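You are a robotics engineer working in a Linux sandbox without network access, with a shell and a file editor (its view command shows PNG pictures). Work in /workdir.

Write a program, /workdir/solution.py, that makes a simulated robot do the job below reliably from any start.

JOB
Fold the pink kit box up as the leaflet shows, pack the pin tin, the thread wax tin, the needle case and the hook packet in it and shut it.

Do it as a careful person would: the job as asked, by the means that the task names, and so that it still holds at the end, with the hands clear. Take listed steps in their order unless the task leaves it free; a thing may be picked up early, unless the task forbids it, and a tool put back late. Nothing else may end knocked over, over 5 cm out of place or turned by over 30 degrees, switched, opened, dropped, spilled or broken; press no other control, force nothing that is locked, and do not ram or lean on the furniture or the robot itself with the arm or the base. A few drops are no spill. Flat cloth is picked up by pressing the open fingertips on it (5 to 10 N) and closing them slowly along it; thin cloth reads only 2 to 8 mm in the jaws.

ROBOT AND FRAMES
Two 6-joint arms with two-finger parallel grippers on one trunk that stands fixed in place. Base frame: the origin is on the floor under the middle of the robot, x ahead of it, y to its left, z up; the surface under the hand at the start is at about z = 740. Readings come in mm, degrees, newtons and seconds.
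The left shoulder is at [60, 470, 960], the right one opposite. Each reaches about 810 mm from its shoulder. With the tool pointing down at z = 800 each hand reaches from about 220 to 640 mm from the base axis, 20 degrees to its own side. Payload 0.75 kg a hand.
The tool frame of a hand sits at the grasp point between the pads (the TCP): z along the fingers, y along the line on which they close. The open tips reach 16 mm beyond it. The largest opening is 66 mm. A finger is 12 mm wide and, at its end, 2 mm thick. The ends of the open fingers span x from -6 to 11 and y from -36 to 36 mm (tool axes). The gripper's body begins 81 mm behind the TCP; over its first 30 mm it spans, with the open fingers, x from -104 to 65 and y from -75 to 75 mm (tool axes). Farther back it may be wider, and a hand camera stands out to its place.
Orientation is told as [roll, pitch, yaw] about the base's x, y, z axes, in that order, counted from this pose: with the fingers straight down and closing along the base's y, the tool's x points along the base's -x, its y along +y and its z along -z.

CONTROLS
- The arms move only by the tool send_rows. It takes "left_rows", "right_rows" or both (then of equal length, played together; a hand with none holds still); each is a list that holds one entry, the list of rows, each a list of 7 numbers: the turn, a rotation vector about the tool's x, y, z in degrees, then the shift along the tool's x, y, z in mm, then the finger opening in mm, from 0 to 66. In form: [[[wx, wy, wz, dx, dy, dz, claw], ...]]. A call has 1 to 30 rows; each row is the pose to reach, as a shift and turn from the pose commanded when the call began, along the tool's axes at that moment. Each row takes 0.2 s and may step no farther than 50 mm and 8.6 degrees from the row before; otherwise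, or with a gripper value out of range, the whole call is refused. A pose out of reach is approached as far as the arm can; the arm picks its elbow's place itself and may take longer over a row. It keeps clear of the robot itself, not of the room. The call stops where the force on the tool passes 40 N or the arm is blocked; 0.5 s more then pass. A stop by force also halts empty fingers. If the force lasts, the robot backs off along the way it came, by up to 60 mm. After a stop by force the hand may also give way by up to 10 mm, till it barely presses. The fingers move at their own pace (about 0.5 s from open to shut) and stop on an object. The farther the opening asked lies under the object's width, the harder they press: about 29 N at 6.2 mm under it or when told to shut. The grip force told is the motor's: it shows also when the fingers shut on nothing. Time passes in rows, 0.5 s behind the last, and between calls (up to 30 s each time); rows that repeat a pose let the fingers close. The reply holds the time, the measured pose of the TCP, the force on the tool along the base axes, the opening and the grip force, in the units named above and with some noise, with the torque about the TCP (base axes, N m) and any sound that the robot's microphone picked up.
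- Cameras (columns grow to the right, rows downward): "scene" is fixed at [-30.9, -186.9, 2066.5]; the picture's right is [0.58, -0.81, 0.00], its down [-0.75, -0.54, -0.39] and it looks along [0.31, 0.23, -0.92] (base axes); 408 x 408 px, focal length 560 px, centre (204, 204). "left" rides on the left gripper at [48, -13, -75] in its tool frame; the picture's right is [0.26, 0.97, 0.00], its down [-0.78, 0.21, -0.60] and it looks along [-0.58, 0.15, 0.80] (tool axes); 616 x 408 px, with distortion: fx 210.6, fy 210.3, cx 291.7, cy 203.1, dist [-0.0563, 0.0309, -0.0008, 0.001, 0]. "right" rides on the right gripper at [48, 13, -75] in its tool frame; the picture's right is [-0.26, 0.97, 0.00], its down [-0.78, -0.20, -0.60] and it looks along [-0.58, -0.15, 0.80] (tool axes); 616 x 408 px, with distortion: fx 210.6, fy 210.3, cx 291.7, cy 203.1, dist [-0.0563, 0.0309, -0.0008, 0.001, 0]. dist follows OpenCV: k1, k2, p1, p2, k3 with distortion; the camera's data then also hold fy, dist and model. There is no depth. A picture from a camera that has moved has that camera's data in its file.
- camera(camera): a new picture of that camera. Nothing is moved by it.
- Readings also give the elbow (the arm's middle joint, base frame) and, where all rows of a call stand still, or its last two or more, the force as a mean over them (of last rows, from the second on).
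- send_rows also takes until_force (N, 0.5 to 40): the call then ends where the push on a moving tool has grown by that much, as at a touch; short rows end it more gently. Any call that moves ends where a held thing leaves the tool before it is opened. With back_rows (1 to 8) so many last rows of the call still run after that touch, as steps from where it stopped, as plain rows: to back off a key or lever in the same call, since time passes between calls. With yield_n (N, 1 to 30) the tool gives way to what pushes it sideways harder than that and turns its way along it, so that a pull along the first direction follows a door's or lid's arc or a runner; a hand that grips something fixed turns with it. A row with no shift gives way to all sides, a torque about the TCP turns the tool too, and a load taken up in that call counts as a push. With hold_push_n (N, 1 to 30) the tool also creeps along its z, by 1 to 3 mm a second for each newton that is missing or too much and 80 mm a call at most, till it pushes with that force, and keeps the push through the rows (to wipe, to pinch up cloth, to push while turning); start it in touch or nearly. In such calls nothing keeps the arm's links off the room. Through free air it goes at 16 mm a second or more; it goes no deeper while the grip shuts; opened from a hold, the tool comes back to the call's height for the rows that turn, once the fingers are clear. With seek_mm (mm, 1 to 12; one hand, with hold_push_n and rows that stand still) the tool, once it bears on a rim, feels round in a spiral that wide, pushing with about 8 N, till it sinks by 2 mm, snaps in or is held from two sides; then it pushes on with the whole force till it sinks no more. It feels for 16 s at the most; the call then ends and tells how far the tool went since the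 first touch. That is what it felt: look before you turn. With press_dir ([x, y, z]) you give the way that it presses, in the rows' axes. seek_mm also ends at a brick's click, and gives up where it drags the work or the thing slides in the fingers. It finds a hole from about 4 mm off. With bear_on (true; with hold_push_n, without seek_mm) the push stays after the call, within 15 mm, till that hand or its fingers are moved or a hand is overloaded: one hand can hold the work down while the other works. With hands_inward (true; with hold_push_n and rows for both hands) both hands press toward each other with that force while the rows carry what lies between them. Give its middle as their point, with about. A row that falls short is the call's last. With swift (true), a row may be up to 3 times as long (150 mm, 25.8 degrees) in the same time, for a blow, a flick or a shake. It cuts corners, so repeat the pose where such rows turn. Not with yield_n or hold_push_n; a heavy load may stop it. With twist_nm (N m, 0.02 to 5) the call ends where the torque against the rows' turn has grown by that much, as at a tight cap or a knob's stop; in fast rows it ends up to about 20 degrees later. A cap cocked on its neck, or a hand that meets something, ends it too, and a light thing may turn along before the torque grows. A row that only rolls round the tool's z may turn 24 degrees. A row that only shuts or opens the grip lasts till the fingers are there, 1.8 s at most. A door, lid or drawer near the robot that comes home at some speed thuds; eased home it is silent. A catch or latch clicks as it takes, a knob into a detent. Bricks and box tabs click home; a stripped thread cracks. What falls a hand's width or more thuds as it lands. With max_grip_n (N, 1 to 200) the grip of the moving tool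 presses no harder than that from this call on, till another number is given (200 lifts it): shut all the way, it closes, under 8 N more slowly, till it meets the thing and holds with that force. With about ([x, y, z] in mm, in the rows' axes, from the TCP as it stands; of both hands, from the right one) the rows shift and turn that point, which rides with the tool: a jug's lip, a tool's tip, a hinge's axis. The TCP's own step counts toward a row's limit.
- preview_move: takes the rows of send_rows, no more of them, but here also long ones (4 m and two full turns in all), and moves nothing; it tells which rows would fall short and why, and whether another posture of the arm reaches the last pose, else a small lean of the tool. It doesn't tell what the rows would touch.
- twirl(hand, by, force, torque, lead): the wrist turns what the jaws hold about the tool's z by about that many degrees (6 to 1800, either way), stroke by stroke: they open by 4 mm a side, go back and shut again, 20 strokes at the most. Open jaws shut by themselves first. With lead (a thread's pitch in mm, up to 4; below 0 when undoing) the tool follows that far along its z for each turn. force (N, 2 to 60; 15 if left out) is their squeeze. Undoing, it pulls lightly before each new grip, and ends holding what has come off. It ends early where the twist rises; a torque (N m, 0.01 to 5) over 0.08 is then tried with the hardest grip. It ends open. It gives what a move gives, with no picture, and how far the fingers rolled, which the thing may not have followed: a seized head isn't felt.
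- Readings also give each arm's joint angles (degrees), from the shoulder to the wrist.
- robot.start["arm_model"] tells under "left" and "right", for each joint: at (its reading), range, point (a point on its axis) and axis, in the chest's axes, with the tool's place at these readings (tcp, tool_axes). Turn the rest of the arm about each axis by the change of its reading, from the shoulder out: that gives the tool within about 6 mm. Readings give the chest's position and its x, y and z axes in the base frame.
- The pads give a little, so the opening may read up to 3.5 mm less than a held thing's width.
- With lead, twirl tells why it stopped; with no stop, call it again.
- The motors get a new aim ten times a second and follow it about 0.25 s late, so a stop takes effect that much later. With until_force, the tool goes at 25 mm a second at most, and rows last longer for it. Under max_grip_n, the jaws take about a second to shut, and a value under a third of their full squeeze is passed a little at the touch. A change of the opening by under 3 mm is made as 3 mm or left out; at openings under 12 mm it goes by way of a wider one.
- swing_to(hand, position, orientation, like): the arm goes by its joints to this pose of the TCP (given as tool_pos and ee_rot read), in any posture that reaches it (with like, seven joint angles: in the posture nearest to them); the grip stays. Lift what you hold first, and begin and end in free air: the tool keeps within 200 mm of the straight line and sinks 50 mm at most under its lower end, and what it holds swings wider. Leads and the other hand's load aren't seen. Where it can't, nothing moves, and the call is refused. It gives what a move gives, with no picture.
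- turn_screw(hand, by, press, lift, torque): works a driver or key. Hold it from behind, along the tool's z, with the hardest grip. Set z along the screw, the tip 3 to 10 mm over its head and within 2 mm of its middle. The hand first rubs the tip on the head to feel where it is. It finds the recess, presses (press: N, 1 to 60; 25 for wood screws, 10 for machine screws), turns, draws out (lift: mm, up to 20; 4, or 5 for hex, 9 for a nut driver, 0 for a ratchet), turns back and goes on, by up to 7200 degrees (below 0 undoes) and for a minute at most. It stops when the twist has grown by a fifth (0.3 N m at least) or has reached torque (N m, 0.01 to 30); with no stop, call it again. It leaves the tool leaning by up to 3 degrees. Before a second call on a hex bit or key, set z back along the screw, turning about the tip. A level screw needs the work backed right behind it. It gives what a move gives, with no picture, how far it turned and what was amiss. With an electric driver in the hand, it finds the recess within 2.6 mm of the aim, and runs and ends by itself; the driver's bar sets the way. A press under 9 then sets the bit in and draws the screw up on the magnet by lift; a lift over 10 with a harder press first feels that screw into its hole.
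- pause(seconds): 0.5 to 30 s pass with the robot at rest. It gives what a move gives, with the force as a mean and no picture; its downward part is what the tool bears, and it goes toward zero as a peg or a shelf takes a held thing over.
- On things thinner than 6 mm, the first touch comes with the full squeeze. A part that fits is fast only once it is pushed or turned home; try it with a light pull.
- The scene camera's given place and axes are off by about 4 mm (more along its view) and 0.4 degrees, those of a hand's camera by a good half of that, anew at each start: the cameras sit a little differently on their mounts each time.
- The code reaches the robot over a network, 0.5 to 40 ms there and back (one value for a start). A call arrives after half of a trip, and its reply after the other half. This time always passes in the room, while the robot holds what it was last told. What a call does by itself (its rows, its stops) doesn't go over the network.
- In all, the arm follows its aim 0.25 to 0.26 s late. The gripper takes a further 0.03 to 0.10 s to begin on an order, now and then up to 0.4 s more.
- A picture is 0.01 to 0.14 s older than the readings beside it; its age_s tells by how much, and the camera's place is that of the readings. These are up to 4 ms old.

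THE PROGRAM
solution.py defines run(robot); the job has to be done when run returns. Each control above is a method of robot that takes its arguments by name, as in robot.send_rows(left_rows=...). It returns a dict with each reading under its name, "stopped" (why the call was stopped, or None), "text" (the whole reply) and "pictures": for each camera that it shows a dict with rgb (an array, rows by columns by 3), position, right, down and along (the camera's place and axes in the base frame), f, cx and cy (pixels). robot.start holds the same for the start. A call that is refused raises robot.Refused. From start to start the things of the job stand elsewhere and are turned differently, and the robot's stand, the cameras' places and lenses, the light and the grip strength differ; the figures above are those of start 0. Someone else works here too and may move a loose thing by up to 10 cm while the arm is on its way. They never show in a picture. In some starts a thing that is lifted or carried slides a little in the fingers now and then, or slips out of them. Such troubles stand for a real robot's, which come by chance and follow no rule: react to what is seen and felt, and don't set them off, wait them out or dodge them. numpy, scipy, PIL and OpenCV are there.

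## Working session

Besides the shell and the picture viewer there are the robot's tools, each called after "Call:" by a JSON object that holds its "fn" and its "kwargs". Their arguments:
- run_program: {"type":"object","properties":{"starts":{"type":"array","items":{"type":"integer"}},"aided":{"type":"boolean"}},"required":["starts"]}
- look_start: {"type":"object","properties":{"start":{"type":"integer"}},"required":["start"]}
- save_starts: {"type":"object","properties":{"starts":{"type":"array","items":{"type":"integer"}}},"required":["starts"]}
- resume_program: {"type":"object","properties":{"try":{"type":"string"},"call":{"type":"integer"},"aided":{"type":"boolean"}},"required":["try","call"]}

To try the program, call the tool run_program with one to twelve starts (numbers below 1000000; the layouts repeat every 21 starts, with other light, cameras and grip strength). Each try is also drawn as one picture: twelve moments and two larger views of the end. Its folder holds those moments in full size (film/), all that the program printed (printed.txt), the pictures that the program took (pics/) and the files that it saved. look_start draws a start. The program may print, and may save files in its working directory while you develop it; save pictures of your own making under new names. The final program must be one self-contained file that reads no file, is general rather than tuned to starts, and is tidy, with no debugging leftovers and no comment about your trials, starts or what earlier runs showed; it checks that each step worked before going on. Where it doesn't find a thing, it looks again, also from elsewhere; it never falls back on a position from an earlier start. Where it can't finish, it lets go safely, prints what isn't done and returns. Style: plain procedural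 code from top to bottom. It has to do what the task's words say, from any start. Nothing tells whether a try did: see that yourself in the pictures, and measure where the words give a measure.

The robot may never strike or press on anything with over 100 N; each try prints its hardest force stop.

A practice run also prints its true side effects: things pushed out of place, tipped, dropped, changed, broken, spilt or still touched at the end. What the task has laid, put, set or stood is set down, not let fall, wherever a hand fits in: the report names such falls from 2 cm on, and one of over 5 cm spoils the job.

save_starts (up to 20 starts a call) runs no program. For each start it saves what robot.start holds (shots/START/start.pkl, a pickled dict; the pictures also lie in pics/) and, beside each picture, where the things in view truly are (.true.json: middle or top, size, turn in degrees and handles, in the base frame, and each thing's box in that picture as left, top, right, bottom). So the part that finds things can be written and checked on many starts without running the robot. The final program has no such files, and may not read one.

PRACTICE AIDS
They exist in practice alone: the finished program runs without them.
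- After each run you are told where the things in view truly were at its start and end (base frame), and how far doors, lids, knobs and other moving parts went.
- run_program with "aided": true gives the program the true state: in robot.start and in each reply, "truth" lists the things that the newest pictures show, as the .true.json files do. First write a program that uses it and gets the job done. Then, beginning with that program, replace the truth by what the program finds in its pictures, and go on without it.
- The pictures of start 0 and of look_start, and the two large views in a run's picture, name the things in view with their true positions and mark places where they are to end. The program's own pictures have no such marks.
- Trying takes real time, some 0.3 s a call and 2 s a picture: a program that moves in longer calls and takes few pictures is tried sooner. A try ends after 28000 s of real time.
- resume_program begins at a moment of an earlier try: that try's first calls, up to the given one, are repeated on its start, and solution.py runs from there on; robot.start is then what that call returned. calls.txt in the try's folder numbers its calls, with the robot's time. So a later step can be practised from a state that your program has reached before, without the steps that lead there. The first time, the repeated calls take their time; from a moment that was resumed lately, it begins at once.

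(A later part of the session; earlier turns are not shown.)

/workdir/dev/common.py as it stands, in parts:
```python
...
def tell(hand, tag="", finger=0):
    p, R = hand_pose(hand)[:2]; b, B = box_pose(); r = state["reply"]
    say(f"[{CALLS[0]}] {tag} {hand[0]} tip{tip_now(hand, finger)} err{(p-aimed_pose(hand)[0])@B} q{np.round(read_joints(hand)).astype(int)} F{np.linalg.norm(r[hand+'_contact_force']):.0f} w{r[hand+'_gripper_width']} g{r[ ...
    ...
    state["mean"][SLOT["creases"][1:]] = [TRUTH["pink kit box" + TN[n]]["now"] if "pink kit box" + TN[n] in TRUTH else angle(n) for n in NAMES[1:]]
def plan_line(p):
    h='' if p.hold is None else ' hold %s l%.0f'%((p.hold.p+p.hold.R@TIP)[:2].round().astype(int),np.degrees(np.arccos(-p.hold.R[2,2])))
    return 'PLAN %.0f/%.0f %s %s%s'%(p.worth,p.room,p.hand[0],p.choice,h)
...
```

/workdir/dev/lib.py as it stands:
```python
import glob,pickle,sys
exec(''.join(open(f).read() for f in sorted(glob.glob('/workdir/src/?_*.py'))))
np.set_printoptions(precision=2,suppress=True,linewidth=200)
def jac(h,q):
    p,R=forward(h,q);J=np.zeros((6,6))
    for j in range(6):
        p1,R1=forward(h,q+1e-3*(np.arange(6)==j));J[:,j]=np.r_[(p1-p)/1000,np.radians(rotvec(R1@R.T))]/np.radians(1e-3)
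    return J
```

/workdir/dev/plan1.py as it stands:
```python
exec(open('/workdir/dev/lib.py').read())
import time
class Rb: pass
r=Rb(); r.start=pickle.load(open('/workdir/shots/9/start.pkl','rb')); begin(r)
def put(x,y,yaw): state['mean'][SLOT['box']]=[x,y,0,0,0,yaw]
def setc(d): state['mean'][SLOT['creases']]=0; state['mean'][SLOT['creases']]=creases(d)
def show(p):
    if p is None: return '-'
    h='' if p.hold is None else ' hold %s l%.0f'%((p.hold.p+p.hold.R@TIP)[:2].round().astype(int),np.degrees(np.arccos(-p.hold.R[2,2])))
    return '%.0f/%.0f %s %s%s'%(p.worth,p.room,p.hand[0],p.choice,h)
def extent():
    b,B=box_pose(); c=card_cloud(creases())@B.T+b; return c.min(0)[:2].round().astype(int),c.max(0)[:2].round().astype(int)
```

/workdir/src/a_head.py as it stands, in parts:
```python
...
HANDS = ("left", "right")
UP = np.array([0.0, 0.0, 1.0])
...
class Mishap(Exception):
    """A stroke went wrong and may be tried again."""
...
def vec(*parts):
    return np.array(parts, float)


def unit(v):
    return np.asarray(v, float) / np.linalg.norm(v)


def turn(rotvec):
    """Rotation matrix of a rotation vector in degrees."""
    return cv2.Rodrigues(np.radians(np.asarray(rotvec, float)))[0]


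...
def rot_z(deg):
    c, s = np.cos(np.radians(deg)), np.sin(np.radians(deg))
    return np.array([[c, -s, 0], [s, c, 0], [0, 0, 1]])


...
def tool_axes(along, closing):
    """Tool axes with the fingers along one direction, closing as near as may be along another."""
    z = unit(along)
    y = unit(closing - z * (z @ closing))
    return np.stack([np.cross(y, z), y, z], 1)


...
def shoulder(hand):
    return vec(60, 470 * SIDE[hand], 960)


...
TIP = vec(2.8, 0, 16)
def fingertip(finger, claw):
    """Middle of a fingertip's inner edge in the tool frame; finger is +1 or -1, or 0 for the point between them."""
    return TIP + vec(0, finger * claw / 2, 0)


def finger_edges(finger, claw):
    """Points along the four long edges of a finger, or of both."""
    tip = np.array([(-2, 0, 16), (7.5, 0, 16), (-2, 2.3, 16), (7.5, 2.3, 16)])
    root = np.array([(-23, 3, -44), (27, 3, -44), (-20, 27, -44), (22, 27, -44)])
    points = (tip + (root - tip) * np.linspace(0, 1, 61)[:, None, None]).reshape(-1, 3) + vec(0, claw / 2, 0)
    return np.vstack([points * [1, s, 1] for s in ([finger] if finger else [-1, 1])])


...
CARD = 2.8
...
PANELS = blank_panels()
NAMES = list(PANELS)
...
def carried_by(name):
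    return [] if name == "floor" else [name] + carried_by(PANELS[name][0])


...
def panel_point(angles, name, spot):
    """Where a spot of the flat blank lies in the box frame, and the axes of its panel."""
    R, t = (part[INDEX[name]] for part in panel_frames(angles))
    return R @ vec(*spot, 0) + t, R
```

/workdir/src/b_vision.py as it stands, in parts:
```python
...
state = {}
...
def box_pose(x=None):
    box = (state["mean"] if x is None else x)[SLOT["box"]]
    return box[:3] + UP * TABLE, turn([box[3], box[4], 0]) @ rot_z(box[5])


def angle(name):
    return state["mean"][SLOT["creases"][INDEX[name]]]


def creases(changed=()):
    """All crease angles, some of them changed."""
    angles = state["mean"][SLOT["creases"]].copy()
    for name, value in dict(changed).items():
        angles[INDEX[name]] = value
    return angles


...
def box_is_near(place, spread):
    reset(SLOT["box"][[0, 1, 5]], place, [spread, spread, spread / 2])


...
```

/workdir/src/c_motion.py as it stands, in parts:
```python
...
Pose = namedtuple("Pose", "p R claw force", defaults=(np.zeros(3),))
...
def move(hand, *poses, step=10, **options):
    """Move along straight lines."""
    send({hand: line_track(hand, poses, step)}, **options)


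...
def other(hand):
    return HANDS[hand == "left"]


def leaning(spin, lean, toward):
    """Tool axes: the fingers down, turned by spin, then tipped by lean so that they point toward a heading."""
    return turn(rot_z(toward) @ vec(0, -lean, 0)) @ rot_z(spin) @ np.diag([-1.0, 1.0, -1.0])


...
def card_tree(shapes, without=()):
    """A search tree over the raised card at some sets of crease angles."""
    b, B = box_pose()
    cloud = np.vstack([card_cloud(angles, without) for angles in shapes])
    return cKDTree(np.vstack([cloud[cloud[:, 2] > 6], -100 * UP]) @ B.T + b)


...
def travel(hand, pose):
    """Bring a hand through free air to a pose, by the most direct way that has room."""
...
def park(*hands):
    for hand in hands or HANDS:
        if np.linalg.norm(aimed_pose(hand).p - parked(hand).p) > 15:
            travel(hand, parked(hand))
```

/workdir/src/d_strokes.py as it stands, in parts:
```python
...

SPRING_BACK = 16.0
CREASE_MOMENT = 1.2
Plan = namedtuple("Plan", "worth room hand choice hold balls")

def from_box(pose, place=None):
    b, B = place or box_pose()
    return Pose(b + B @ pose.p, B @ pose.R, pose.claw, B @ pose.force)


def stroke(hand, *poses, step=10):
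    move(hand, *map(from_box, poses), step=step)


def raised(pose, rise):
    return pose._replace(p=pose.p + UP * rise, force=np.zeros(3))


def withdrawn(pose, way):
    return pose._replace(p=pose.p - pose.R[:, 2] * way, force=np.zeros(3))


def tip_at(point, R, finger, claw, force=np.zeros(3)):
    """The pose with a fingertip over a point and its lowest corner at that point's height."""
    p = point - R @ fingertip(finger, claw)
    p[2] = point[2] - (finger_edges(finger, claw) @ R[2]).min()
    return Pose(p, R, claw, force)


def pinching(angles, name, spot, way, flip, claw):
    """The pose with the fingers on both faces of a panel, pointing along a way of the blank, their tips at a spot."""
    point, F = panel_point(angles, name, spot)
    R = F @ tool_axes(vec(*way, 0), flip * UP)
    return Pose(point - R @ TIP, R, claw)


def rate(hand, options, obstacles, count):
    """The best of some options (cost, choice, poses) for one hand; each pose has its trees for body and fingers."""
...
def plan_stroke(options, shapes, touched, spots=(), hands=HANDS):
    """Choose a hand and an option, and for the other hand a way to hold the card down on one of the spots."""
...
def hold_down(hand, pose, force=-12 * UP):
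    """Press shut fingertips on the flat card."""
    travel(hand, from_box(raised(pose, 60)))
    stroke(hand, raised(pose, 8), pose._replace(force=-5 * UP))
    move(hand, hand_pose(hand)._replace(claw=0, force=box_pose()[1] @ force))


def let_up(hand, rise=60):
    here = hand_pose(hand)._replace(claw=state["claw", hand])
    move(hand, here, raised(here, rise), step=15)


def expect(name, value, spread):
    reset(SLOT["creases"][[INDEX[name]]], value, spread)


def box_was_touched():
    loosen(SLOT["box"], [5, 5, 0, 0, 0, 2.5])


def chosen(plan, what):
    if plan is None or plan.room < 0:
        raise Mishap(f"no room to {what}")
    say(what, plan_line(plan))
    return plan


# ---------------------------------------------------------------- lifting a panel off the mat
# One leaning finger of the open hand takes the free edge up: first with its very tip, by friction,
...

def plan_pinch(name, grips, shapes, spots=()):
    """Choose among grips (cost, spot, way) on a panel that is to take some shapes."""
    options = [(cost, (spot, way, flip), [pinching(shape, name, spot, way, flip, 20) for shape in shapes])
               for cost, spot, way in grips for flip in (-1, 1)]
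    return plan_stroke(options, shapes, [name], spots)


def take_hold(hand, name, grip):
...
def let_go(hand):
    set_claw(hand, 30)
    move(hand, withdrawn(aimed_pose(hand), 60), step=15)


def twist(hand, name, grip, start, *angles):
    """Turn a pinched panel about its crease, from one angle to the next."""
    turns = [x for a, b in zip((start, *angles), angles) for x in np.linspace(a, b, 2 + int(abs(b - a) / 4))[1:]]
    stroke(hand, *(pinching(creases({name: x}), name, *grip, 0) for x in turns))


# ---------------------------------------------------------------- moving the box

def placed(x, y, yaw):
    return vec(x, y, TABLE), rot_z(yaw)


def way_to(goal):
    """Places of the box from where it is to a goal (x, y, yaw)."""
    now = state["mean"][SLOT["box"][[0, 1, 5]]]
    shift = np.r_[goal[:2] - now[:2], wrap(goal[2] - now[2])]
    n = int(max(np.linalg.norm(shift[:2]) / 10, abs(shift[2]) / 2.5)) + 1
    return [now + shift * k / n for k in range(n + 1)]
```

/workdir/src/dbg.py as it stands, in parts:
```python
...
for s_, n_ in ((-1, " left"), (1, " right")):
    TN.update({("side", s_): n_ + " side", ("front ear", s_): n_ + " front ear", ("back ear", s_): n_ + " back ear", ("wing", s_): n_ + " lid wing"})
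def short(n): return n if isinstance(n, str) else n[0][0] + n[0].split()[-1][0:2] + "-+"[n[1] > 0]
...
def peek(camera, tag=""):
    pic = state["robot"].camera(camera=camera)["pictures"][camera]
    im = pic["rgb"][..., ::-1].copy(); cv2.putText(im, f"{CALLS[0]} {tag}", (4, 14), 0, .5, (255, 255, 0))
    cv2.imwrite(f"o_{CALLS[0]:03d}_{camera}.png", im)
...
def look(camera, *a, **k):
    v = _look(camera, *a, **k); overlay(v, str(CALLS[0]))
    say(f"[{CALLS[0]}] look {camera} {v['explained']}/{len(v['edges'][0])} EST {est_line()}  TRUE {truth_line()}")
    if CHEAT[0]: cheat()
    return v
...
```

```bash
cd /workdir; python3 - <<'E'
s=open('src/d_strokes.py').read()
a=s.index('# ---------------------------------------------------------------- lifting a panel');b=s.index('def plan_pinch')
s=s[:a]+'''def dwell(seconds):
    """Keep a crease bent, so that it takes its set."""
    state["reply"] = state["robot"].pause(seconds=seconds)


def slack(pose):
    return pose._replace(force=np.zeros(3))


# ---------------------------------------------------------------- lifting a panel off the mat
# One leaning finger of the open hand takes the free edge up: first with its very tip, by friction,
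# until the crease has a set, and then from beneath.

LIFT_CLAW, PRISE_LEAN = 56.0, 11.0
Edge = namedtuple("Edge", "crease panel spot width")


def lifted(edge, bend):
    """Crease angles while an edge is lifted: the creases between it and the one that folds give a little."""
    _, hinge, out, _ = PANELS[edge.crease]
    length = (vec(*edge.spot) - hinge) @ out
    changed = {name: angle(name) + ELASTIC_BEND * load(edge, bend) * (vec(*edge.spot) - PANELS[name][1]) @ out / length
               for name in carried_by(edge.panel)[:-len(carried_by(edge.crease))]}
    return creases({**changed, edge.crease: bend})


def load(edge, bend):
    """The share of its first stiffness with which a crease resists a bend."""
    return np.interp(bend - angle(edge.crease), [0, ELASTIC_BEND, 60], [0, 1, 0.7])


def carrying(edge, bend, lean, finger, under, squeeze=0):
    """The pose in which a finger bears the edge, its tip so far under it and squeezing it toward the crease."""
    shape, out = lifted(edge, bend), vec(*PANELS[edge.crease][2], 0)
    point, F = panel_point(shape, edge.panel, edge.spot)
    R, claw = turn(np.cross(UP, out) * lean) @ tool_axes(-UP, finger * out), np.interp(bend, [100, 125], [LIFT_CLAW, 14])
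    chord = (point - panel_point(shape, edge.crease, PANELS[edge.crease][1])[0]) @ np.stack([out, UP], 1)
    lift = load(edge, bend) * CREASE_MOMENT * edge.width / np.linalg.norm(chord)
    force = unit(chord) @ (lift * np.stack([UP, -out]) - squeeze * np.stack([out, UP]))
    corner = point - F[:, 2] * CARD / 2
    if under == 0:
        return tip_at(corner, R, finger, claw, force)
    tip = corner + under * (R[:, 2] if F[:, 2] @ R[:, 2] < 0 else -F @ out)
    return Pose(tip - R @ fingertip(finger, claw), R, claw, force)


def plan_lift(edge, top, spots):
    bends = (0, 50, 95, top)
    options = [(abs(lean - 25) / 4, (edge, lean, finger),
                [carrying(edge, bend, lean if bend else PRISE_LEAN, finger, 10 * (bend > 0)) for bend in bends])
               for lean in (15, 20, 25) for finger in (-1, 1)]
    return plan_stroke(options, [lifted(edge, bend) for bend in bends],
                       [name for name in NAMES if edge.crease in carried_by(name)], spots)


def gap_under(edge):
    return panel_point(creases(), edge.panel, edge.spot)[0][2] - CARD / 2


def prise_up(hand, edge, finger, squeeze):
    """Slide a fingertip over the mat until the gripper's motor feels the edge, and take that up by friction."""
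    out, at = vec(*PANELS[edge.crease][2], 0), carrying(edge, 0, PRISE_LEAN, finger, 0)
    outside = at._replace(p=at.p + 6 * out)
    stroke(hand, raised(outside, 5), outside._replace(force=-5 * UP), step=6)
    for push in squeeze + vec(2, 3.5, 5):
        stroke(hand, at._replace(p=at.p - 3 * out, force=-4 * UP - push * out), step=3)
        tell(hand, f"push {push}", finger)
        if state["reply"][hand + "_grip_force"] > squeeze:
            break
    arc = [carrying(edge, bend, PRISE_LEAN, finger, 0, push) for bend in np.linspace(0, 36, 13)]
    stroke(hand, *(pose._replace(p=pose.p - (3 + k / 4) * out) for k, pose in enumerate(arc)), step=5)
    tell(hand, "prised", finger)
    stroke(hand, slack(arc[-1]._replace(p=arc[-1].p + 10 * out)), step=5)


def lift_edge(plan, top, squeeze):
    """Take an edge off the mat and carry it up till its crease is bent to the top angle; the other hand holds."""
    hand, (edge, lean, finger), out = plan.hand, plan.choice, vec(*PANELS[plan.choice[0].crease][2], 0)

    def beside(lean, under):
        at = slack(carrying(edge, angle(edge.crease), lean, finger, under))
        return at._replace(p=at.p + 10 * out)

    travel(hand, from_box(raised(beside(PRISE_LEAN, 0), 25)))
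    look(hand)
    for harder in (0, 1, 2):
        if gap_under(edge) < 4:
            prise_up(hand, edge, finger, squeeze + harder)
            box_was_touched()
            expect(edge.crease, 8, 8)
            look(hand)
    if gap_under(edge) < 4:
        raise Mishap("the edge slips off the finger")
    under = min(10, gap_under(edge) - 1)
    stroke(hand, beside(lean, under), *(
        carrying(edge, bend, lean, finger, np.interp(bend, [40, 60], [under, 11]), np.interp(bend, [30, 60], [4, 0]))
        for bend in np.linspace(angle(edge.crease), top, int(top / 7))))
    box_was_touched()


def ease_off(plan, top):
    """Let a carried panel spring back, and draw the hand away."""
    edge, lean, finger = plan.choice
    way = [slack(carrying(edge, bend, lean, finger, 11)) for bend in np.linspace(top, KEPT_SHARE * top - 10, 7)]
    stroke(plan.hand, *way, withdrawn(way[-1], 50), step=20)
    expect(edge.crease, KEPT_SHARE * top, 8)


# ---------------------------------------------------------------- pinching

'''+s[b:]
s=s.replace("SPRING_BACK = 16.0\n","ELASTIC_BEND = 16.0\nFULL_BEND = 142.0\nKEPT_SHARE = 0.58\n")
a=s.index('def twist(');b=s.index('# ---------------------------------------------------------------- moving the box')
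s=s[:a]+s[b:]
s+='''

def slide_box(name, grips, goal):
    """Pinch a raised wall and slide the box to a goal."""
    way, plans = way_to(goal), []
    if len(way) <= 2:
        return
    for hand, (cost, spot, direction), flip in product(HANDS, grips, (-1, 1)):
        pose, (b, B) = pinching(creases(), name, spot, direction, flip, 20), box_pose()
        ends = [from_box(pose, placed(*place)) for place in (way[0], way[len(way) // 2], way[-1])]
        trees = [(card_tree([creases()], [name]),) * 2] * 3
        options = [(cost, (spot, direction, flip), [Pose((end.p - b) @ B, B.T @ end.R, 20) for end in ends])]
        plans += rate(hand, options, trees[:1] + [(FREE, FREE)] * 2, 1)
    plan = chosen(max(plans, key=lambda plan: plan.worth, default=None), "take hold of the box")
    park(other(plan.hand))
    take_hold(plan.hand, name, plan.choice)
    held = pinching(creases(), name, *plan.choice, 0)
    move(plan.hand, *(from_box(held, placed(*place)) for place in way_to(goal)[::2] + [goal]), step=25)
    box_is_near(goal, 6)
    let_go(plan.hand)
    look(plan.hand)
'''
s=s.replace('''Plan = namedtuple(''','''FREE = cKDTree([-1000 * UP])
Plan = namedtuple(''')
s=s.replace('''        trees = [(card_tree([creases()], [name]),) * 2] * 3
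''','').replace("rate(hand, options, trees[:1] + [(FREE, FREE)] * 2, 1)","rate(hand, options, [(tree, tree)] + [(FREE, FREE)] * 2, 1)").replace("    way, plans = way_to(goal), []\n","    way, tree, plans = way_to(goal), card_tree([creases()], [name]), []\n")
open('src/d_strokes.py','w').write(s)
E
cat > src/e_steps.py <<'E'


# ---------------------------------------------------------------- the sides and the ears

def fan(way, turns):
    return [(abs(deg) / 5, (rot_z(deg) @ vec(*way, 0))[:2]) for deg in turns]


def side_grips(s):
    return [(cost + abs(y) / 20, (s * 124, y), way) for y in (0, -40, 40) for cost, way in fan((-s, 0), (0, -20, 20, -35, 35))]


def fold_side(s):
    name = "side", s
    plans = [plan_lift(Edge(name, name, (s * 144.4, y), 136.6), FULL_BEND, [(0, y), (-s * 40, y), (-s * 70, y)])
             for y in (0, -40, 40)]
    plan = chosen(max(filter(None, plans), key=lambda plan: plan.worth, default=None), "lift a side")
    park(plan.hand)
    hold_down(other(plan.hand), plan.hold, vec(4 * s, 0, -18))
    lift_edge(plan, FULL_BEND, 6)
    tell(plan.hand, "bent"); dwell(5); tell(plan.hand, "held")
    ease_off(plan, FULL_BEND)
    look(plan.hand)
    park(plan.hand)
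    let_up(other(plan.hand))


def ear_path(name, R):
    """Shut fingertips sweep an ear round, from outside the box to its full bend."""
    s, end = name[1], PANELS[name][2][1]
    poses = []
    for bend in (-35, -10, 15, 40, 65, 90, 110, 130, 150):
        along = vec(-s * np.sin(np.radians(bend)), end * np.cos(np.radians(bend)), 0)
        across = np.cross(UP, along) * s * end
        depth = np.max(finger_edges(0, 0)[:4 * 16] @ R.T @ across - R @ TIP @ across)
        point = vec(s * np.interp(bend, [90, 150], [98, 104]), end * 68.3, 27) + 34 * along - (CARD / 2 + depth) * across
        poses.append(tip_at(point, R, 0, 0, (bend > 0) * across))
    return poses


def plan_ears(names, spots):
    plans = []
    for hand in HANDS:
        b, B = box_pose()
        heading = np.degrees(np.arctan2(*((b - shoulder(hand)) @ B)[1::-1]))
        axes = [(lean / 10, leaning(spin, lean, heading)) for lean in (0, 12, 24) for spin in range(0, 360, 45)]
        options = [(cost, R, [ear_path(name, R)[k] for name in names for k in (0, 4, 8)]) for cost, R in axes]
        shapes = [creases({name: bend}) for name in names for bend in (0, 65, 140)]
        plans.append(plan_stroke(options, shapes, NAMES, spots, [hand]))
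    return max(filter(None, plans), key=lambda plan: plan.worth, default=None)


def fold_ears(names, spots):
    plan = chosen(plan_ears(names, spots), "fold the ears")
    park(plan.hand)
    hold_down(other(plan.hand), plan.hold, -10 * UP)
    for name in names:
        path = ear_path(name, plan.choice)
        travel(plan.hand, from_box(raised(path[0], 45)))
        look(plan.hand)
        stroke(plan.hand, *path, step=12)
        tell(plan.hand, "bent"); dwell(4); peek(plan.hand)
        stroke(plan.hand, *map(slack, path[:2:-1]), raised(path[3], 45), step=20)
        expect(name, KEPT_SHARE * FULL_BEND, 10)
        look(plan.hand)
    park(plan.hand)
    let_up(other(plan.hand))
E
sed -i 's/^def plan_line(p):/def plan_line(p):\n    np.set_printoptions(precision=1, suppress=True, linewidth=200, legacy="1.25")/' dev/common.py
cat > /tmp/p.py <<'E'
exec(open('/workdir/dev/plan1.py').read())
def sh(p): return show(p._replace(choice='')) if p else '-'
for place in [(440,-120,0),(440,-120,5),(430,-130,-5),(355,-160,-10),(345,-160,0),(380,-160,-20),(440,-60,175),(385,-130,168),(345,-130,180)]:
    put(*place); setc({}); out=[]
    for s in (-1,1):
        name="side",s
        plans=[plan_lift(Edge(name, name, (s * 144.4, y), 136.6), FULL_BEND, [(0, y), (-s * 40, y), (-s * 70, y)]) for y in (0,-40,40)]
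        p=max(filter(None,plans),key=lambda p:p.worth,default=None)
        out.append(sh(p)+(str((p.choice[0].spot[1],*p.choice[1:])) if p else ''))
    print(place,*extent(),' | '.join(out))
for place in [(345,-160,0),(355,-160,-10),(345,-200,0),(345,-120,0),(345,-130,180),(345,-20,180),(345,-70,180)]:
    put(*place); setc({("side",1):81,("side",-1):81}); out=[]
    for e,spots in (("front ear",[(0,200),(0,100),(0,270)]),("back ear",[(0,230),(0,270),(0,-150),(0,-90)])):
        out.append(sh(plan_ears([(e,-1),(e,1)],spots)))
    print(place,*extent(),' | '.join(out))
E
python3 /tmp/p.py
```

```text
(440, -120, 0) [ 296 -294] [584 172] 10/15 r  hold [70 40] l45(40, 25, 1) | -
(440, -120, 5) [ 289 -299] [591 178] 13/18 r  hold [70 40] l45(40, 25, 1) | -
(430, -130, -5) [ 278 -309] [581 167] 6/11 r  hold [70 40] l45(40, 25, 1) | -9/-4 r  hold [  0 -40] l45(-40, 15, 1)
(355, -160, -10) [ 196 -344] [525 140] - | 19/23 r  hold [-40   0] l35(0, 25, 1)
(345, -160, 0) [ 201 -334] [489 132] - | 17/23 r  hold [-70   0] l45(0, 20, 1)
(380, -160, -20) [ 210 -351] [582 140] 8/9 l  hold [40 40] l0(40, 25, 1) | 20/23 r  hold [-40   0] l35(0, 25, 1)
(440, -60, 175) [ 289 -357] [592 119] - | 21/25 l  hold [-70 -40] l35(-40, 25, -1)
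(385, -130, 168) [ 209 -431] [547  56] 19/24 r  hold [70 40] l35(40, 20, 1) | 1/2 l  hold [-40 -40] l0(-40, 25, 1)
(345, -130, 180) [ 201 -422] [489  44] 17/23 r  hold [70 40] l45(40, 20, 1) | -
(345, -160, 0) [ 213 -334] [477 132] 12/12 r  hold [  0 200] l0 | 13/13 r  hold [  0 230] l0
(355, -160, -10) [ 233 -344] [525 140] 7/7 r  hold [  0 200] l0 | 16/17 r  hold [  0 230] l0
(345, -200, 0) [ 213 -374] [477  92] 12/12 r  hold [  0 200] l0 | 14/14 r  hold [  0 230] l0
(345, -120, 0) [ 213 -294] [477 172] 12/12 r  hold [  0 200] l0 | 3/5 r  hold [  0 230] l0
(345, -130, 180) [ 213 -422] [477  44] -7/-5 l  hold [  0 200] l0 | 10/12 r  hold [   0 -150] l0
(345, -20, 180) [ 213 -312] [477 154] 12/12 l  hold [  0 200] l0 | 10/12 r  hold [   0 -150] l0
(345, -70, 180) [ 213 -362] [477 104] 5/6 l  hold [  0 200] l0 | 10/12 r  hold [   0 -150] l0
```

```bash
cd /workdir; ls; ls runs; wc -l src/*.py dev/*.py; cat src/a_head.py
```

```text
dev
pics
runs
shots
solution.py
src
start0
view
002_start0
003_start9
004_start9
005_start9
006_start9
007_start3
007_start9
008_start9
009_start9
010_start9
011_start9
012_start9
013_start9
014_start9
015_start9
016_start9
017_start9
018_start9
019_start9
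020_start9
021_start9
022_start9
023_start9
024_start9
  248 src/a_head.py
  299 src/b_vision.py
  214 src/c_motion.py
  278 src/d_strokes.py
   63 src/dbg.py
   67 src/e_steps.py
   55 dev/base0.py
   29 dev/cal0.py
   38 dev/cal1.py
   42 dev/common.py
   64 dev/e.py
   28 dev/kin.py
    8 dev/lib.py
    8 dev/mk.py
   12 dev/plan1.py
   15 dev/rect.py
   14 dev/servo.py
   16 dev/shape.py
   10 dev/sheet.py
   20 dev/stiff.py
  101 dev/v0.py
 1629 total
"""Fold the pink kit box, pack the four notions in it and shut it."""
from collections import namedtuple
from itertools import product

import cv2
import numpy as np
from scipy.ndimage import map_coordinates
from scipy.spatial import cKDTree
from scipy.spatial.distance import cdist
from scipy.spatial.transform import Rotation

TABLE = 740.0
HANDS = ("left", "right")
UP = np.array([0.0, 0.0, 1.0])


class Trouble(Exception):
    """A step did not work and cannot be mended."""


class Mishap(Exception):
    """A stroke went wrong and may be tried again."""


# ---------------------------------------------------------------- geometry

def vec(*parts):
    return np.array(parts, float)


def unit(v):
    return np.asarray(v, float) / np.linalg.norm(v)


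def turn(rotvec):
    """Rotation matrix of a rotation vector in degrees."""
    return cv2.Rodrigues(np.radians(np.asarray(rotvec, float)))[0]


def rotvec(R):
    return Rotation.from_matrix(R).as_rotvec(degrees=True)


def rot_y(deg):
    c, s = np.cos(np.radians(deg)), np.sin(np.radians(deg))
    return np.array([[c, 0, s], [0, 1, 0], [-s, 0, c]])


def rot_z(deg):
    c, s = np.cos(np.radians(deg)), np.sin(np.radians(deg))
    return np.array([[c, -s, 0], [s, c, 0], [0, 0, 1]])


def wrap(deg):
    return (deg + 180) % 360 - 180


def tool_axes(along, closing):
    """Tool axes with the fingers along one direction, closing as near as may be along another."""
    z = unit(along)
    y = unit(closing - z * (z @ closing))
    return np.stack([np.cross(y, z), y, z], 1)


# ---------------------------------------------------------------- the arms

SIDE = {"left": 1, "right": -1}
UPPER_ARM, ELBOW_OFFSET, FOREARM, WRIST = 300.0, 59.55, 300.0, 199.7


def shoulder(hand):
    return vec(60, 470 * SIDE[hand], 960)


def forward(hand, q):
    """Pose of the TCP at the six joint angles q."""
    s = -SIDE[hand]
    upper = rot_z(s * q[0]) @ rot_y(q[1])
    fore = upper @ rot_y(q[2])
    R = fore @ rot_z(s * q[3]) @ rot_y(q[4]) @ rot_z(s * q[5])
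    return shoulder(hand) + upper @ vec(ELBOW_OFFSET, 0, UPPER_ARM) + FOREARM * fore[:, 2] + WRIST * R[:, 2], R


def inverse(hand, p, R):
    """Joint angles for a pose of the TCP; beyond reach, those of the stretched arm."""
    s = -SIDE[hand]
    w = p - WRIST * R[:, 2] - shoulder(hand)
    upper, offset = np.hypot(UPPER_ARM, ELBOW_OFFSET), np.arctan2(ELBOW_OFFSET, UPPER_ARM)
    bend = np.arccos(np.clip((w @ w - upper ** 2 - FOREARM ** 2) / (2 * upper * FOREARM), -1, 1))
    lift = np.arctan2(np.hypot(w[0], w[1]), w[2]) - np.arctan2(FOREARM * np.sin(bend), upper + FOREARM * np.cos(bend))
    waist, lift, elbow = np.degrees([np.arctan2(w[1], w[0]), lift - offset, bend + offset])
    M = (rot_z(waist) @ rot_y(lift + elbow)).T @ R
    roll, pitch, spin = np.degrees([np.arctan2(M[1, 2], M[0, 2]), np.arccos(np.clip(M[2, 2], -1, 1)),
                                    np.arctan2(M[2, 1], -M[2, 0])])
    return vec(s * waist, lift, elbow, s * roll, pitch, s * spin)


def joint_margin(hand, p, R):
    """Degrees by which a pose stays inside the joint ranges and away from the arm's singular postures."""
    q = inverse(hand, p, R)
    return min(68 - q[1], (q[2] - 42) / 2, 170 - q[2], 170 - abs(q[3]), q[4] - 10, 124 - q[4], 172 - abs(q[5]))


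# ---------------------------------------------------------------- the hands

TIP = vec(2.8, 0, 16)


def fingertip(finger, claw):
    """Middle of a fingertip's inner edge in the tool frame; finger is +1 or -1, or 0 for the point between them."""
    return TIP + vec(0, finger * claw / 2, 0)


def finger_edges(finger, claw):
    """Points along the four long edges of a finger, or of both."""
    tip = np.array([(-2, 0, 16), (7.5, 0, 16), (-2, 2.3, 16), (7.5, 2.3, 16)])
    root = np.array([(-23, 3, -44), (27, 3, -44), (-20, 27, -44), (22, 27, -44)])
    points = (tip + (root - tip) * np.linspace(0, 1, 61)[:, None, None]).reshape(-1, 3) + vec(0, claw / 2, 0)
    return np.vstack([points * [1, s, 1] for s in ([finger] if finger else [-1, 1])])


FINGER_BALLS = np.array([(2.8, 1.5, 12, 5), (2.8, 4, 0, 9), (8, 8, -15, 11), (-4, 8, -15, 11), (14, 14, -38, 16),
                         (-12, 14, -38, 16), (8, 15, -60, 18), (-8, 15, -60, 18)])
BODY_BALLS = np.array([(x, y, -82, 20) for x in (-10, 10) for y in (-62, -35, 0, 35, 62)] + [
    (-12, 0, -113, 33), (-55, 0, -120, 16), (-80, 0, -115, 30), (-100, 0, -112, 31), (50, 13, -79, 18),
    (50, -13, -79, 18), (0, 0, -150, 38), (0, 0, -195, 40)])
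FINGERS = 2 * len(FINGER_BALLS)


def hand_balls(hand, p, R, claw):
    """Centres and radii of balls that cover the fingers (they come first), the gripper and the forearm."""
    finger = FINGER_BALLS + [0, claw / 2, 0, 0]
    balls = np.vstack([finger, finger * [1, -1, 1, 1], BODY_BALLS])
    q = inverse(hand, p, R)
    forearm = rot_z(-SIDE[hand] * q[0]) @ rot_y(q[1] + q[2])[:, 2]
    return (np.vstack([balls[:, :3] @ R.T + p, p - WRIST * R[:, 2] - np.outer([50, 100, 150, 200], forearm)]),
            np.r_[balls[:, 3], 32, 32, 35, 35])


def gap_between(a, b):
    return (cdist(a[0], b[0]) - a[1][:, None] - b[1]).min()


# ---------------------------------------------------------------- the blank

CARD = 2.8


def both_halves(half):
    return half + [(-x, y) for x, y in half[::-1]]


def blank_panels():
    """Each panel's parent, a point of its crease, its direction from the crease and its outline, lying flat.

    The box frame has its origin under the middle of the floor and its y toward the lid."""
    panels = {
        "floor": (None, None, None, both_halves([(96.4, -71.6), (96.4, 71.6)])),
        "front": ("floor", (0, -71.6), (0, -1), both_halves([(96.4, -119.7), (96.4, -71.6)])),
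        "rim": ("front", (0, -119.7), (0, -1), both_halves([(94.2, -126.4), (94.6, -119.7)])),
        "inner": ("rim", (0, -126.4), (0, -1), both_halves(
            [(36, -170.9), (37.7, -173.7), (69.8, -173.7), (71.5, -170.9), (91.4, -170.9), (94.2, -126.4)])),
        "back": ("floor", (0, 71.6), (0, 1), both_halves([(96.4, 71.6), (96.4, 119.7)])),
        "lid": ("back", (0, 119.7), (0, 1), both_halves([(92, 119.7), (92, 252.7)])),
        "flap": ("lid", (0, 252.7), (0, 1), both_halves([(87.8, 252.7), (76.3, 292.2)]))}
    pairs = {
        "side": ("floor", (96.4, 0), (1, 0), [(96.4, -68.3), (144.4, -68.3), (144.4, 68.3), (96.4, 68.3)]),
        "front ear": ("side", (0, -68.3), (0, -1),
                      [(99.7, -126.6), (133, -126.6), (142.9, -106.7), (142.9, -68.3), (99.7, -68.3)]),
        "back ear": ("side", (0, 68.3), (0, 1),
                     [(99.7, 68.3), (142.9, 68.3), (142.9, 103.3), (133, 122.6), (99.7, 122.6)]),
        "wing": ("lid", (92, 0), (1, 0),
                 [(92, 124.3), (102, 127.5), (109.5, 132.7), (116, 140), (132.2, 171), (132.2, 229.6), (92, 245.8)])}
    for s in (-1, 1):
        for name, (parent, crease, way, outline) in pairs.items():
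            panels[name, s] = ((parent, s) if parent in pairs else parent, (s * crease[0], crease[1]),
                               (s * way[0], way[1]), [(s * x, y) for x, y in outline][::s])
    return panels


PANELS = blank_panels()
NAMES = list(PANELS)
INDEX = {name: i for i, name in enumerate(NAMES)}


def blank_samples():
    """A map of the flat blank (half millimetres), and points with tangents along every panel's outline."""
    layout = np.full((1000, 640), -1, np.int16)
    rows = []
    for i, name in enumerate(NAMES):
        outline = np.array(PANELS[name][3], float)
        cv2.fillPoly(layout, [np.round((outline + [160, 190]) * 32).astype(np.int32)], i, shift=4)
        for a, b in zip(outline, np.roll(outline, -1, 0)):
            n = max(1, int(np.linalg.norm(b - a) / 2))
            rows += [(i, *(a + (b - a) * (k + 0.5) / n), 0, *unit(b - a), 0) for k in range(n)]
    rows = np.array(rows)
    return layout, rows[:, 0].astype(int), rows[:, 1:4], rows[:, 4:7]


def carried_by(name):
    return [] if name == "floor" else [name] + carried_by(PANELS[name][0])


LAYOUT, EDGE_PANEL, EDGE_POINT, EDGE_TANGENT = blank_samples()
MOVED_BY = np.array([[crease in carried_by(name) for crease in NAMES] for name in NAMES])


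def panel_frames(angles):
    """For each panel the turn and shift that take it from the flat blank to its place in the box frame."""
    R, t = np.zeros((len(NAMES), 3, 3)), np.zeros((len(NAMES), 3))
    R[0], t[0] = np.eye(3), UP * CARD / 2
    for i in range(1, len(NAMES)):
        parent, crease, way, _ = PANELS[NAMES[i]]
        j, fold, c = INDEX[parent], turn(vec(way[1], -way[0], 0) * angles[i]), vec(*crease, 0)
        R[i], t[i] = R[j] @ fold, t[j] + R[j] @ (c - fold @ c)
    return R, t


def panel_at(x, y):
    """Number of the panel at points of the flat blank, or -1."""
    return LAYOUT[np.clip((y + 190) * 2 + 0.5, 0, 999).astype(int), np.clip((x + 160) * 2 + 0.5, 0, 639).astype(int)]


def cast(frames, origin, rays):
    """How far along each ray it first meets the card (inf where it does not)."""
    depth = np.full(len(rays), np.inf)
    for i, (R, t) in enumerate(zip(*frames)):
        o, d = (origin - t) @ R, rays @ R
        for face in (-CARD / 2, CARD / 2):
            k = (face - o[2]) / np.where(abs(d[:, 2]) < 1e-9, 1e-9, d[:, 2])
            hit = (panel_at(o[0] + k * d[:, 0], o[1] + k * d[:, 1]) == i) & (k > 0)
            depth = np.where(hit, np.minimum(depth, k), depth)
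    return depth


def card_cloud(angles, without=()):
    """Points that cover the card, but for some panels, in the box frame."""
    x, y = (grid.ravel() for grid in np.meshgrid(np.arange(-144, 145, 6.0), np.arange(-170, 292, 6.0)))
    panel = np.r_[panel_at(x, y), EDGE_PANEL[::2]]
    keep = ~np.isin(panel, [-1] + [INDEX[name] for name in without])
    R, t = panel_frames(angles)
    return np.einsum("nij,nj->ni", R[panel[keep]], np.vstack([np.c_[x, y, 0 * x], EDGE_POINT[::2]])[keep]) + t[panel[keep]]


def panel_point(angles, name, spot):
    """Where a spot of the flat blank lies in the box frame, and the axes of its panel."""
    R, t = (part[INDEX[name]] for part in panel_frames(angles))
    return R @ vec(*spot, 0) + t, R
```

```bash
cd /workdir; cat src/c_motion.py
```

```text
# ---------------------------------------------------------------- moving
# The joints are springs with friction: each is led by its friction's width in the way it is going,
# and aimed beyond its place by as much as makes the fingertips push with the force that is wanted.

FRICTION = vec(0.12, 0.88, 0.38, 0.2, 0.27, 0.2)
STIFFNESS = vec(145, 210, 320, 35, 80, 8)
Pose = namedtuple("Pose", "p R claw force", defaults=(np.zeros(3),))


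def begin(robot):
    state.clear()
    state["robot"], state["reply"] = robot, robot.start
    for hand in HANDS:
        restart_command(hand)
        state["claw", hand] = float(np.clip(robot.start[hand + "_gripper_width"], 0, 66))
    begin_estimate(robot.start)


def read_joints(hand):
    return inverse(hand, *read_pose(state["reply"], hand))


def restart_command(hand):
    state["command", hand] = read_pose(state["reply"], hand)
    state["aim", hand], state["force", hand] = read_joints(hand), np.zeros(3)
    state["lead", hand], state["bias", hand] = np.zeros(6), np.zeros(6)


def hand_pose(hand):
    """Where the hand truly is."""
    return Pose(*true_from_read(hand, *read_pose(state["reply"], hand)), state["reply"][hand + "_gripper_width"])


def aimed_pose(hand):
    """Where the hand was last sent."""
    return Pose(*true_from_read(hand, *forward(hand, state["aim", hand])), state["claw", hand], state["force", hand])


def joints_for(hand, pose):
    """The joint readings at which the hand truly has this pose."""
    q = inverse(hand, pose.p, pose.R)
    return q - joint_error(hand, q - joint_error(hand, q, state["mean"]), state["mean"])


def give(hand, q, force):
    """By how many degrees each joint gives while the fingertips push with this force."""
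    if not force.any():
        return np.zeros(6)
    tips = [p + R @ TIP for p, R in (forward(hand, q + step) for step in np.vstack([np.zeros(6), np.eye(6) / 100]))]
    return np.degrees(np.degrees((tips[1:] - tips[0]) @ force / 10) / STIFFNESS)


def between(a, b, step, degrees):
    """Evenly spaced poses from a (left out) to b."""
    swing = rotvec(a.R.T @ b.R)
    n = int(np.ceil(max(1e-6, np.linalg.norm(b.p - a.p) / step, np.linalg.norm(swing) / degrees,
                        np.linalg.norm(b.force - a.force) / 4)))
    return [Pose(a.p + (b.p - a.p) * k, a.R @ turn(swing * k), a.claw + (b.claw - a.claw) * k,
                 a.force + (b.force - a.force) * k) for k in np.arange(1, n + 1) / n]


def send(tracks, **options):
    """Play tracks of (joint readings, opening, force) for one hand or both."""
    rows = {hand: [Pose(*state["command", hand], state["claw", hand])] for hand in tracks}
    last = {hand: state["aim", hand] + give(hand, state["aim", hand], state["force", hand]) for hand in tracks}
    for k in range(max(map(len, tracks.values()))):
        steps = {}
        for hand, track in tracks.items():
            q, claw, force = track[min(k, len(track) - 1)]
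            state["aim", hand], state["claw", hand], state["force", hand] = q, float(np.clip(claw, 0, 66)), force
            q = q + give(hand, q, force)
            state["lead", hand], last[hand] = np.clip(state["lead", hand] + 12 * (q - last[hand]), -FRICTION, FRICTION), q
            target = Pose(*forward(hand, q + state["lead", hand] - state["bias", hand]), state["claw", hand])
            steps[hand] = between(rows[hand][-1], target, 48, 8.4)
        for hand, poses in steps.items():
            rows[hand] += poses + poses[-1:] * (max(map(len, steps.values())) - len(poses))
    for hand in tracks:
        reset(SLOT[hand, "play"], 0, PLAY)
    for first in range(1, len(rows[hand]), 30):
        arguments = {}
        for hand in tracks:
            (p, R), part = state["command", hand], rows[hand][first:first + 30]
            arguments[hand + "_rows"] = [[np.r_[rotvec(R.T @ row.R), (row.p - p) @ R, np.clip(row.claw, 0, 66)].tolist()
                                          for row in part]]
            state["command", hand] = part[-1][:2]
        state["reply"] = state["robot"].send_rows(**arguments, **options)
        if state["reply"]["stopped"] or "commanded pose is now" in state["reply"]["text"]:
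            for hand in tracks:
                restart_command(hand)
            raise Mishap(state["reply"]["stopped"] or "the arm fell short")


def line_track(hand, poses, step, degrees=4):
    last, track = aimed_pose(hand), []
    for pose in poses:
        track += [(joints_for(hand, at), at.claw, at.force) for at in between(last, pose, step, degrees)]
        last = pose
    return track


def move(hand, *poses, step=10, **options):
    """Move along straight lines."""
    send({hand: line_track(hand, poses, step)}, **options)


def joint_path(hand, poses):
    """Poses along a way that is straight in the joints between the given ones."""
    path = []
    for a, b in zip(poses, poses[1:]):
        q0, q1 = inverse(hand, a.p, a.R), inverse(hand, b.p, b.R)
        rough = [forward(hand, q0 + (q1 - q0) * k / 6) for k in range(7)]
        n = 1 + int(sum(max(np.linalg.norm(v[0] - u[0]) / 30, np.linalg.norm(rotvec(u[1].T @ v[1])) / 7)
                        for u, v in zip(rough, rough[1:])))
        path += [Pose(*forward(hand, q0 + (q1 - q0) * k), a.claw + (b.claw - a.claw) * k) for k in np.arange(1, n + 1) / n]
    return path


def swing(hand, *poses):
    """Move through free air, ending gently."""
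    path = joint_path(hand, [aimed_pose(hand), *poses])
    path[-1:] = between(([aimed_pose(hand)] + path)[-2], path[-1], 10, 3)
    send({hand: [(joints_for(hand, pose), pose.claw, pose.force) for pose in path]})
    state["bias", hand] += 0.5 * (read_joints(hand) - state["aim", hand])


def set_claw(hand, claw, **options):
    send({hand: [(state["aim", hand], claw, state["force", hand])] * 2}, **options)


def take_view(camera):
    return make_view(camera, state["robot"].camera(camera=camera)["pictures"][camera], state["reply"])


def look(camera):
    """Take a picture and bring the estimate up to date with it."""
    view = take_view(camera)
    mean, cov, view["explained"] = fit_view(view)
    if view["explained"] < 0.5 * len(view["edges"][0]) - 30:
        raise Mishap("the box is not where it was expected")
    state["mean"], state["cov"] = mean, cov
    return view


# ---------------------------------------------------------------- finding room

PLATFORM_EDGE, PLATFORM_TOP = 183.0, 835.0
LEAFLET_FOOT, LEAFLET_FACE, LEAFLET_HALF = vec(615, 0, TABLE), vec(-0.84, 0, 0.545), 240.0


def other(hand):
    return HANDS[hand == "left"]


def leaning(spin, lean, toward):
    """Tool axes: the fingers down, turned by spin, then tipped by lean so that they point toward a heading."""
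    return turn(rot_z(toward) @ vec(0, -lean, 0)) @ rot_z(spin) @ np.diag([-1.0, 1.0, -1.0])


def parked(hand):
    return Pose(vec(270, 370 * SIDE[hand], 1010), leaning(0, 0, 0), 66)


def room_around(balls):
    """Clearance from the robot's platform and the leaflet, and of all but the fingers from the table."""
    c, r = balls
    platform = np.hypot(np.maximum(c[:, 0] - PLATFORM_EDGE, 0), np.maximum(c[:, 2] - PLATFORM_TOP, 0)) - r
    leaflet = np.maximum((c - LEAFLET_FOOT) @ LEAFLET_FACE, abs(c[:, 1]) - LEAFLET_HALF) - r
    return min(platform.min(), leaflet.min(), (c[:, 2] - r)[FINGERS:].min() - TABLE)


def card_tree(shapes, without=()):
    """A search tree over the raised card at some sets of crease angles."""
    b, B = box_pose()
    cloud = np.vstack([card_cloud(angles, without) for angles in shapes])
    return cKDTree(np.vstack([cloud[cloud[:, 2] > 6], -100 * UP]) @ B.T + b)


def room_from_card(balls, tree, first=0):
    return (tree.query(balls[0][first:])[0] - balls[1][first:]).min()


def travel(hand, pose):
    """Bring a hand through free air to a pose, by the most direct way that has room."""
    start, tree = aimed_pose(hand)._replace(force=np.zeros(3)), card_tree([creases()])
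    rest = hand_balls(other(hand), *hand_pose(other(hand))[:3])

    def room(at):
        balls = hand_balls(hand, *at[:3])
        low = (balls[0][:, 2] - balls[1]).min() - TABLE - 30 * (at.p[1] > 130)
        return min(room_around(balls), gap_between(balls, rest) - 8, room_from_card(balls, tree), low,
                   4 * joint_margin(hand, at.p, at.R) + 25)

    def via(at, rise, out):
        return at._replace(p=at.p + UP * rise + unit((shoulder(hand) - at.p) * [1, 1, 0]) * out)

    ways = [[pose]] + [[via(start, *shift), via(pose, *shift), pose] for shift in (
        (40, 0), (80, 0), (50, 60), (120, 30), (110, 110), (200, 60))]
    ways += [[via(start, *shift), parked(hand), via(pose, *shift), pose] for shift in ((60, 20), (150, 40))]
    enough, best = min(18, room(start) - 1, room(pose) - 1), (-np.inf, None)
    for way in ways:
        best = max(best, (min(map(room, joint_path(hand, [start, *way]))), way), key=lambda entry: entry[0])
        if best[0] >= enough:
            break
    if best[0] < min(enough, 0):
        raise Mishap(f"the {hand} hand finds no free way")
    swing(hand, *best[1])


def park(*hands):
    for hand in hands or HANDS:
        if np.linalg.norm(aimed_pose(hand).p - parked(hand).p) > 15:
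            travel(hand, parked(hand))
```

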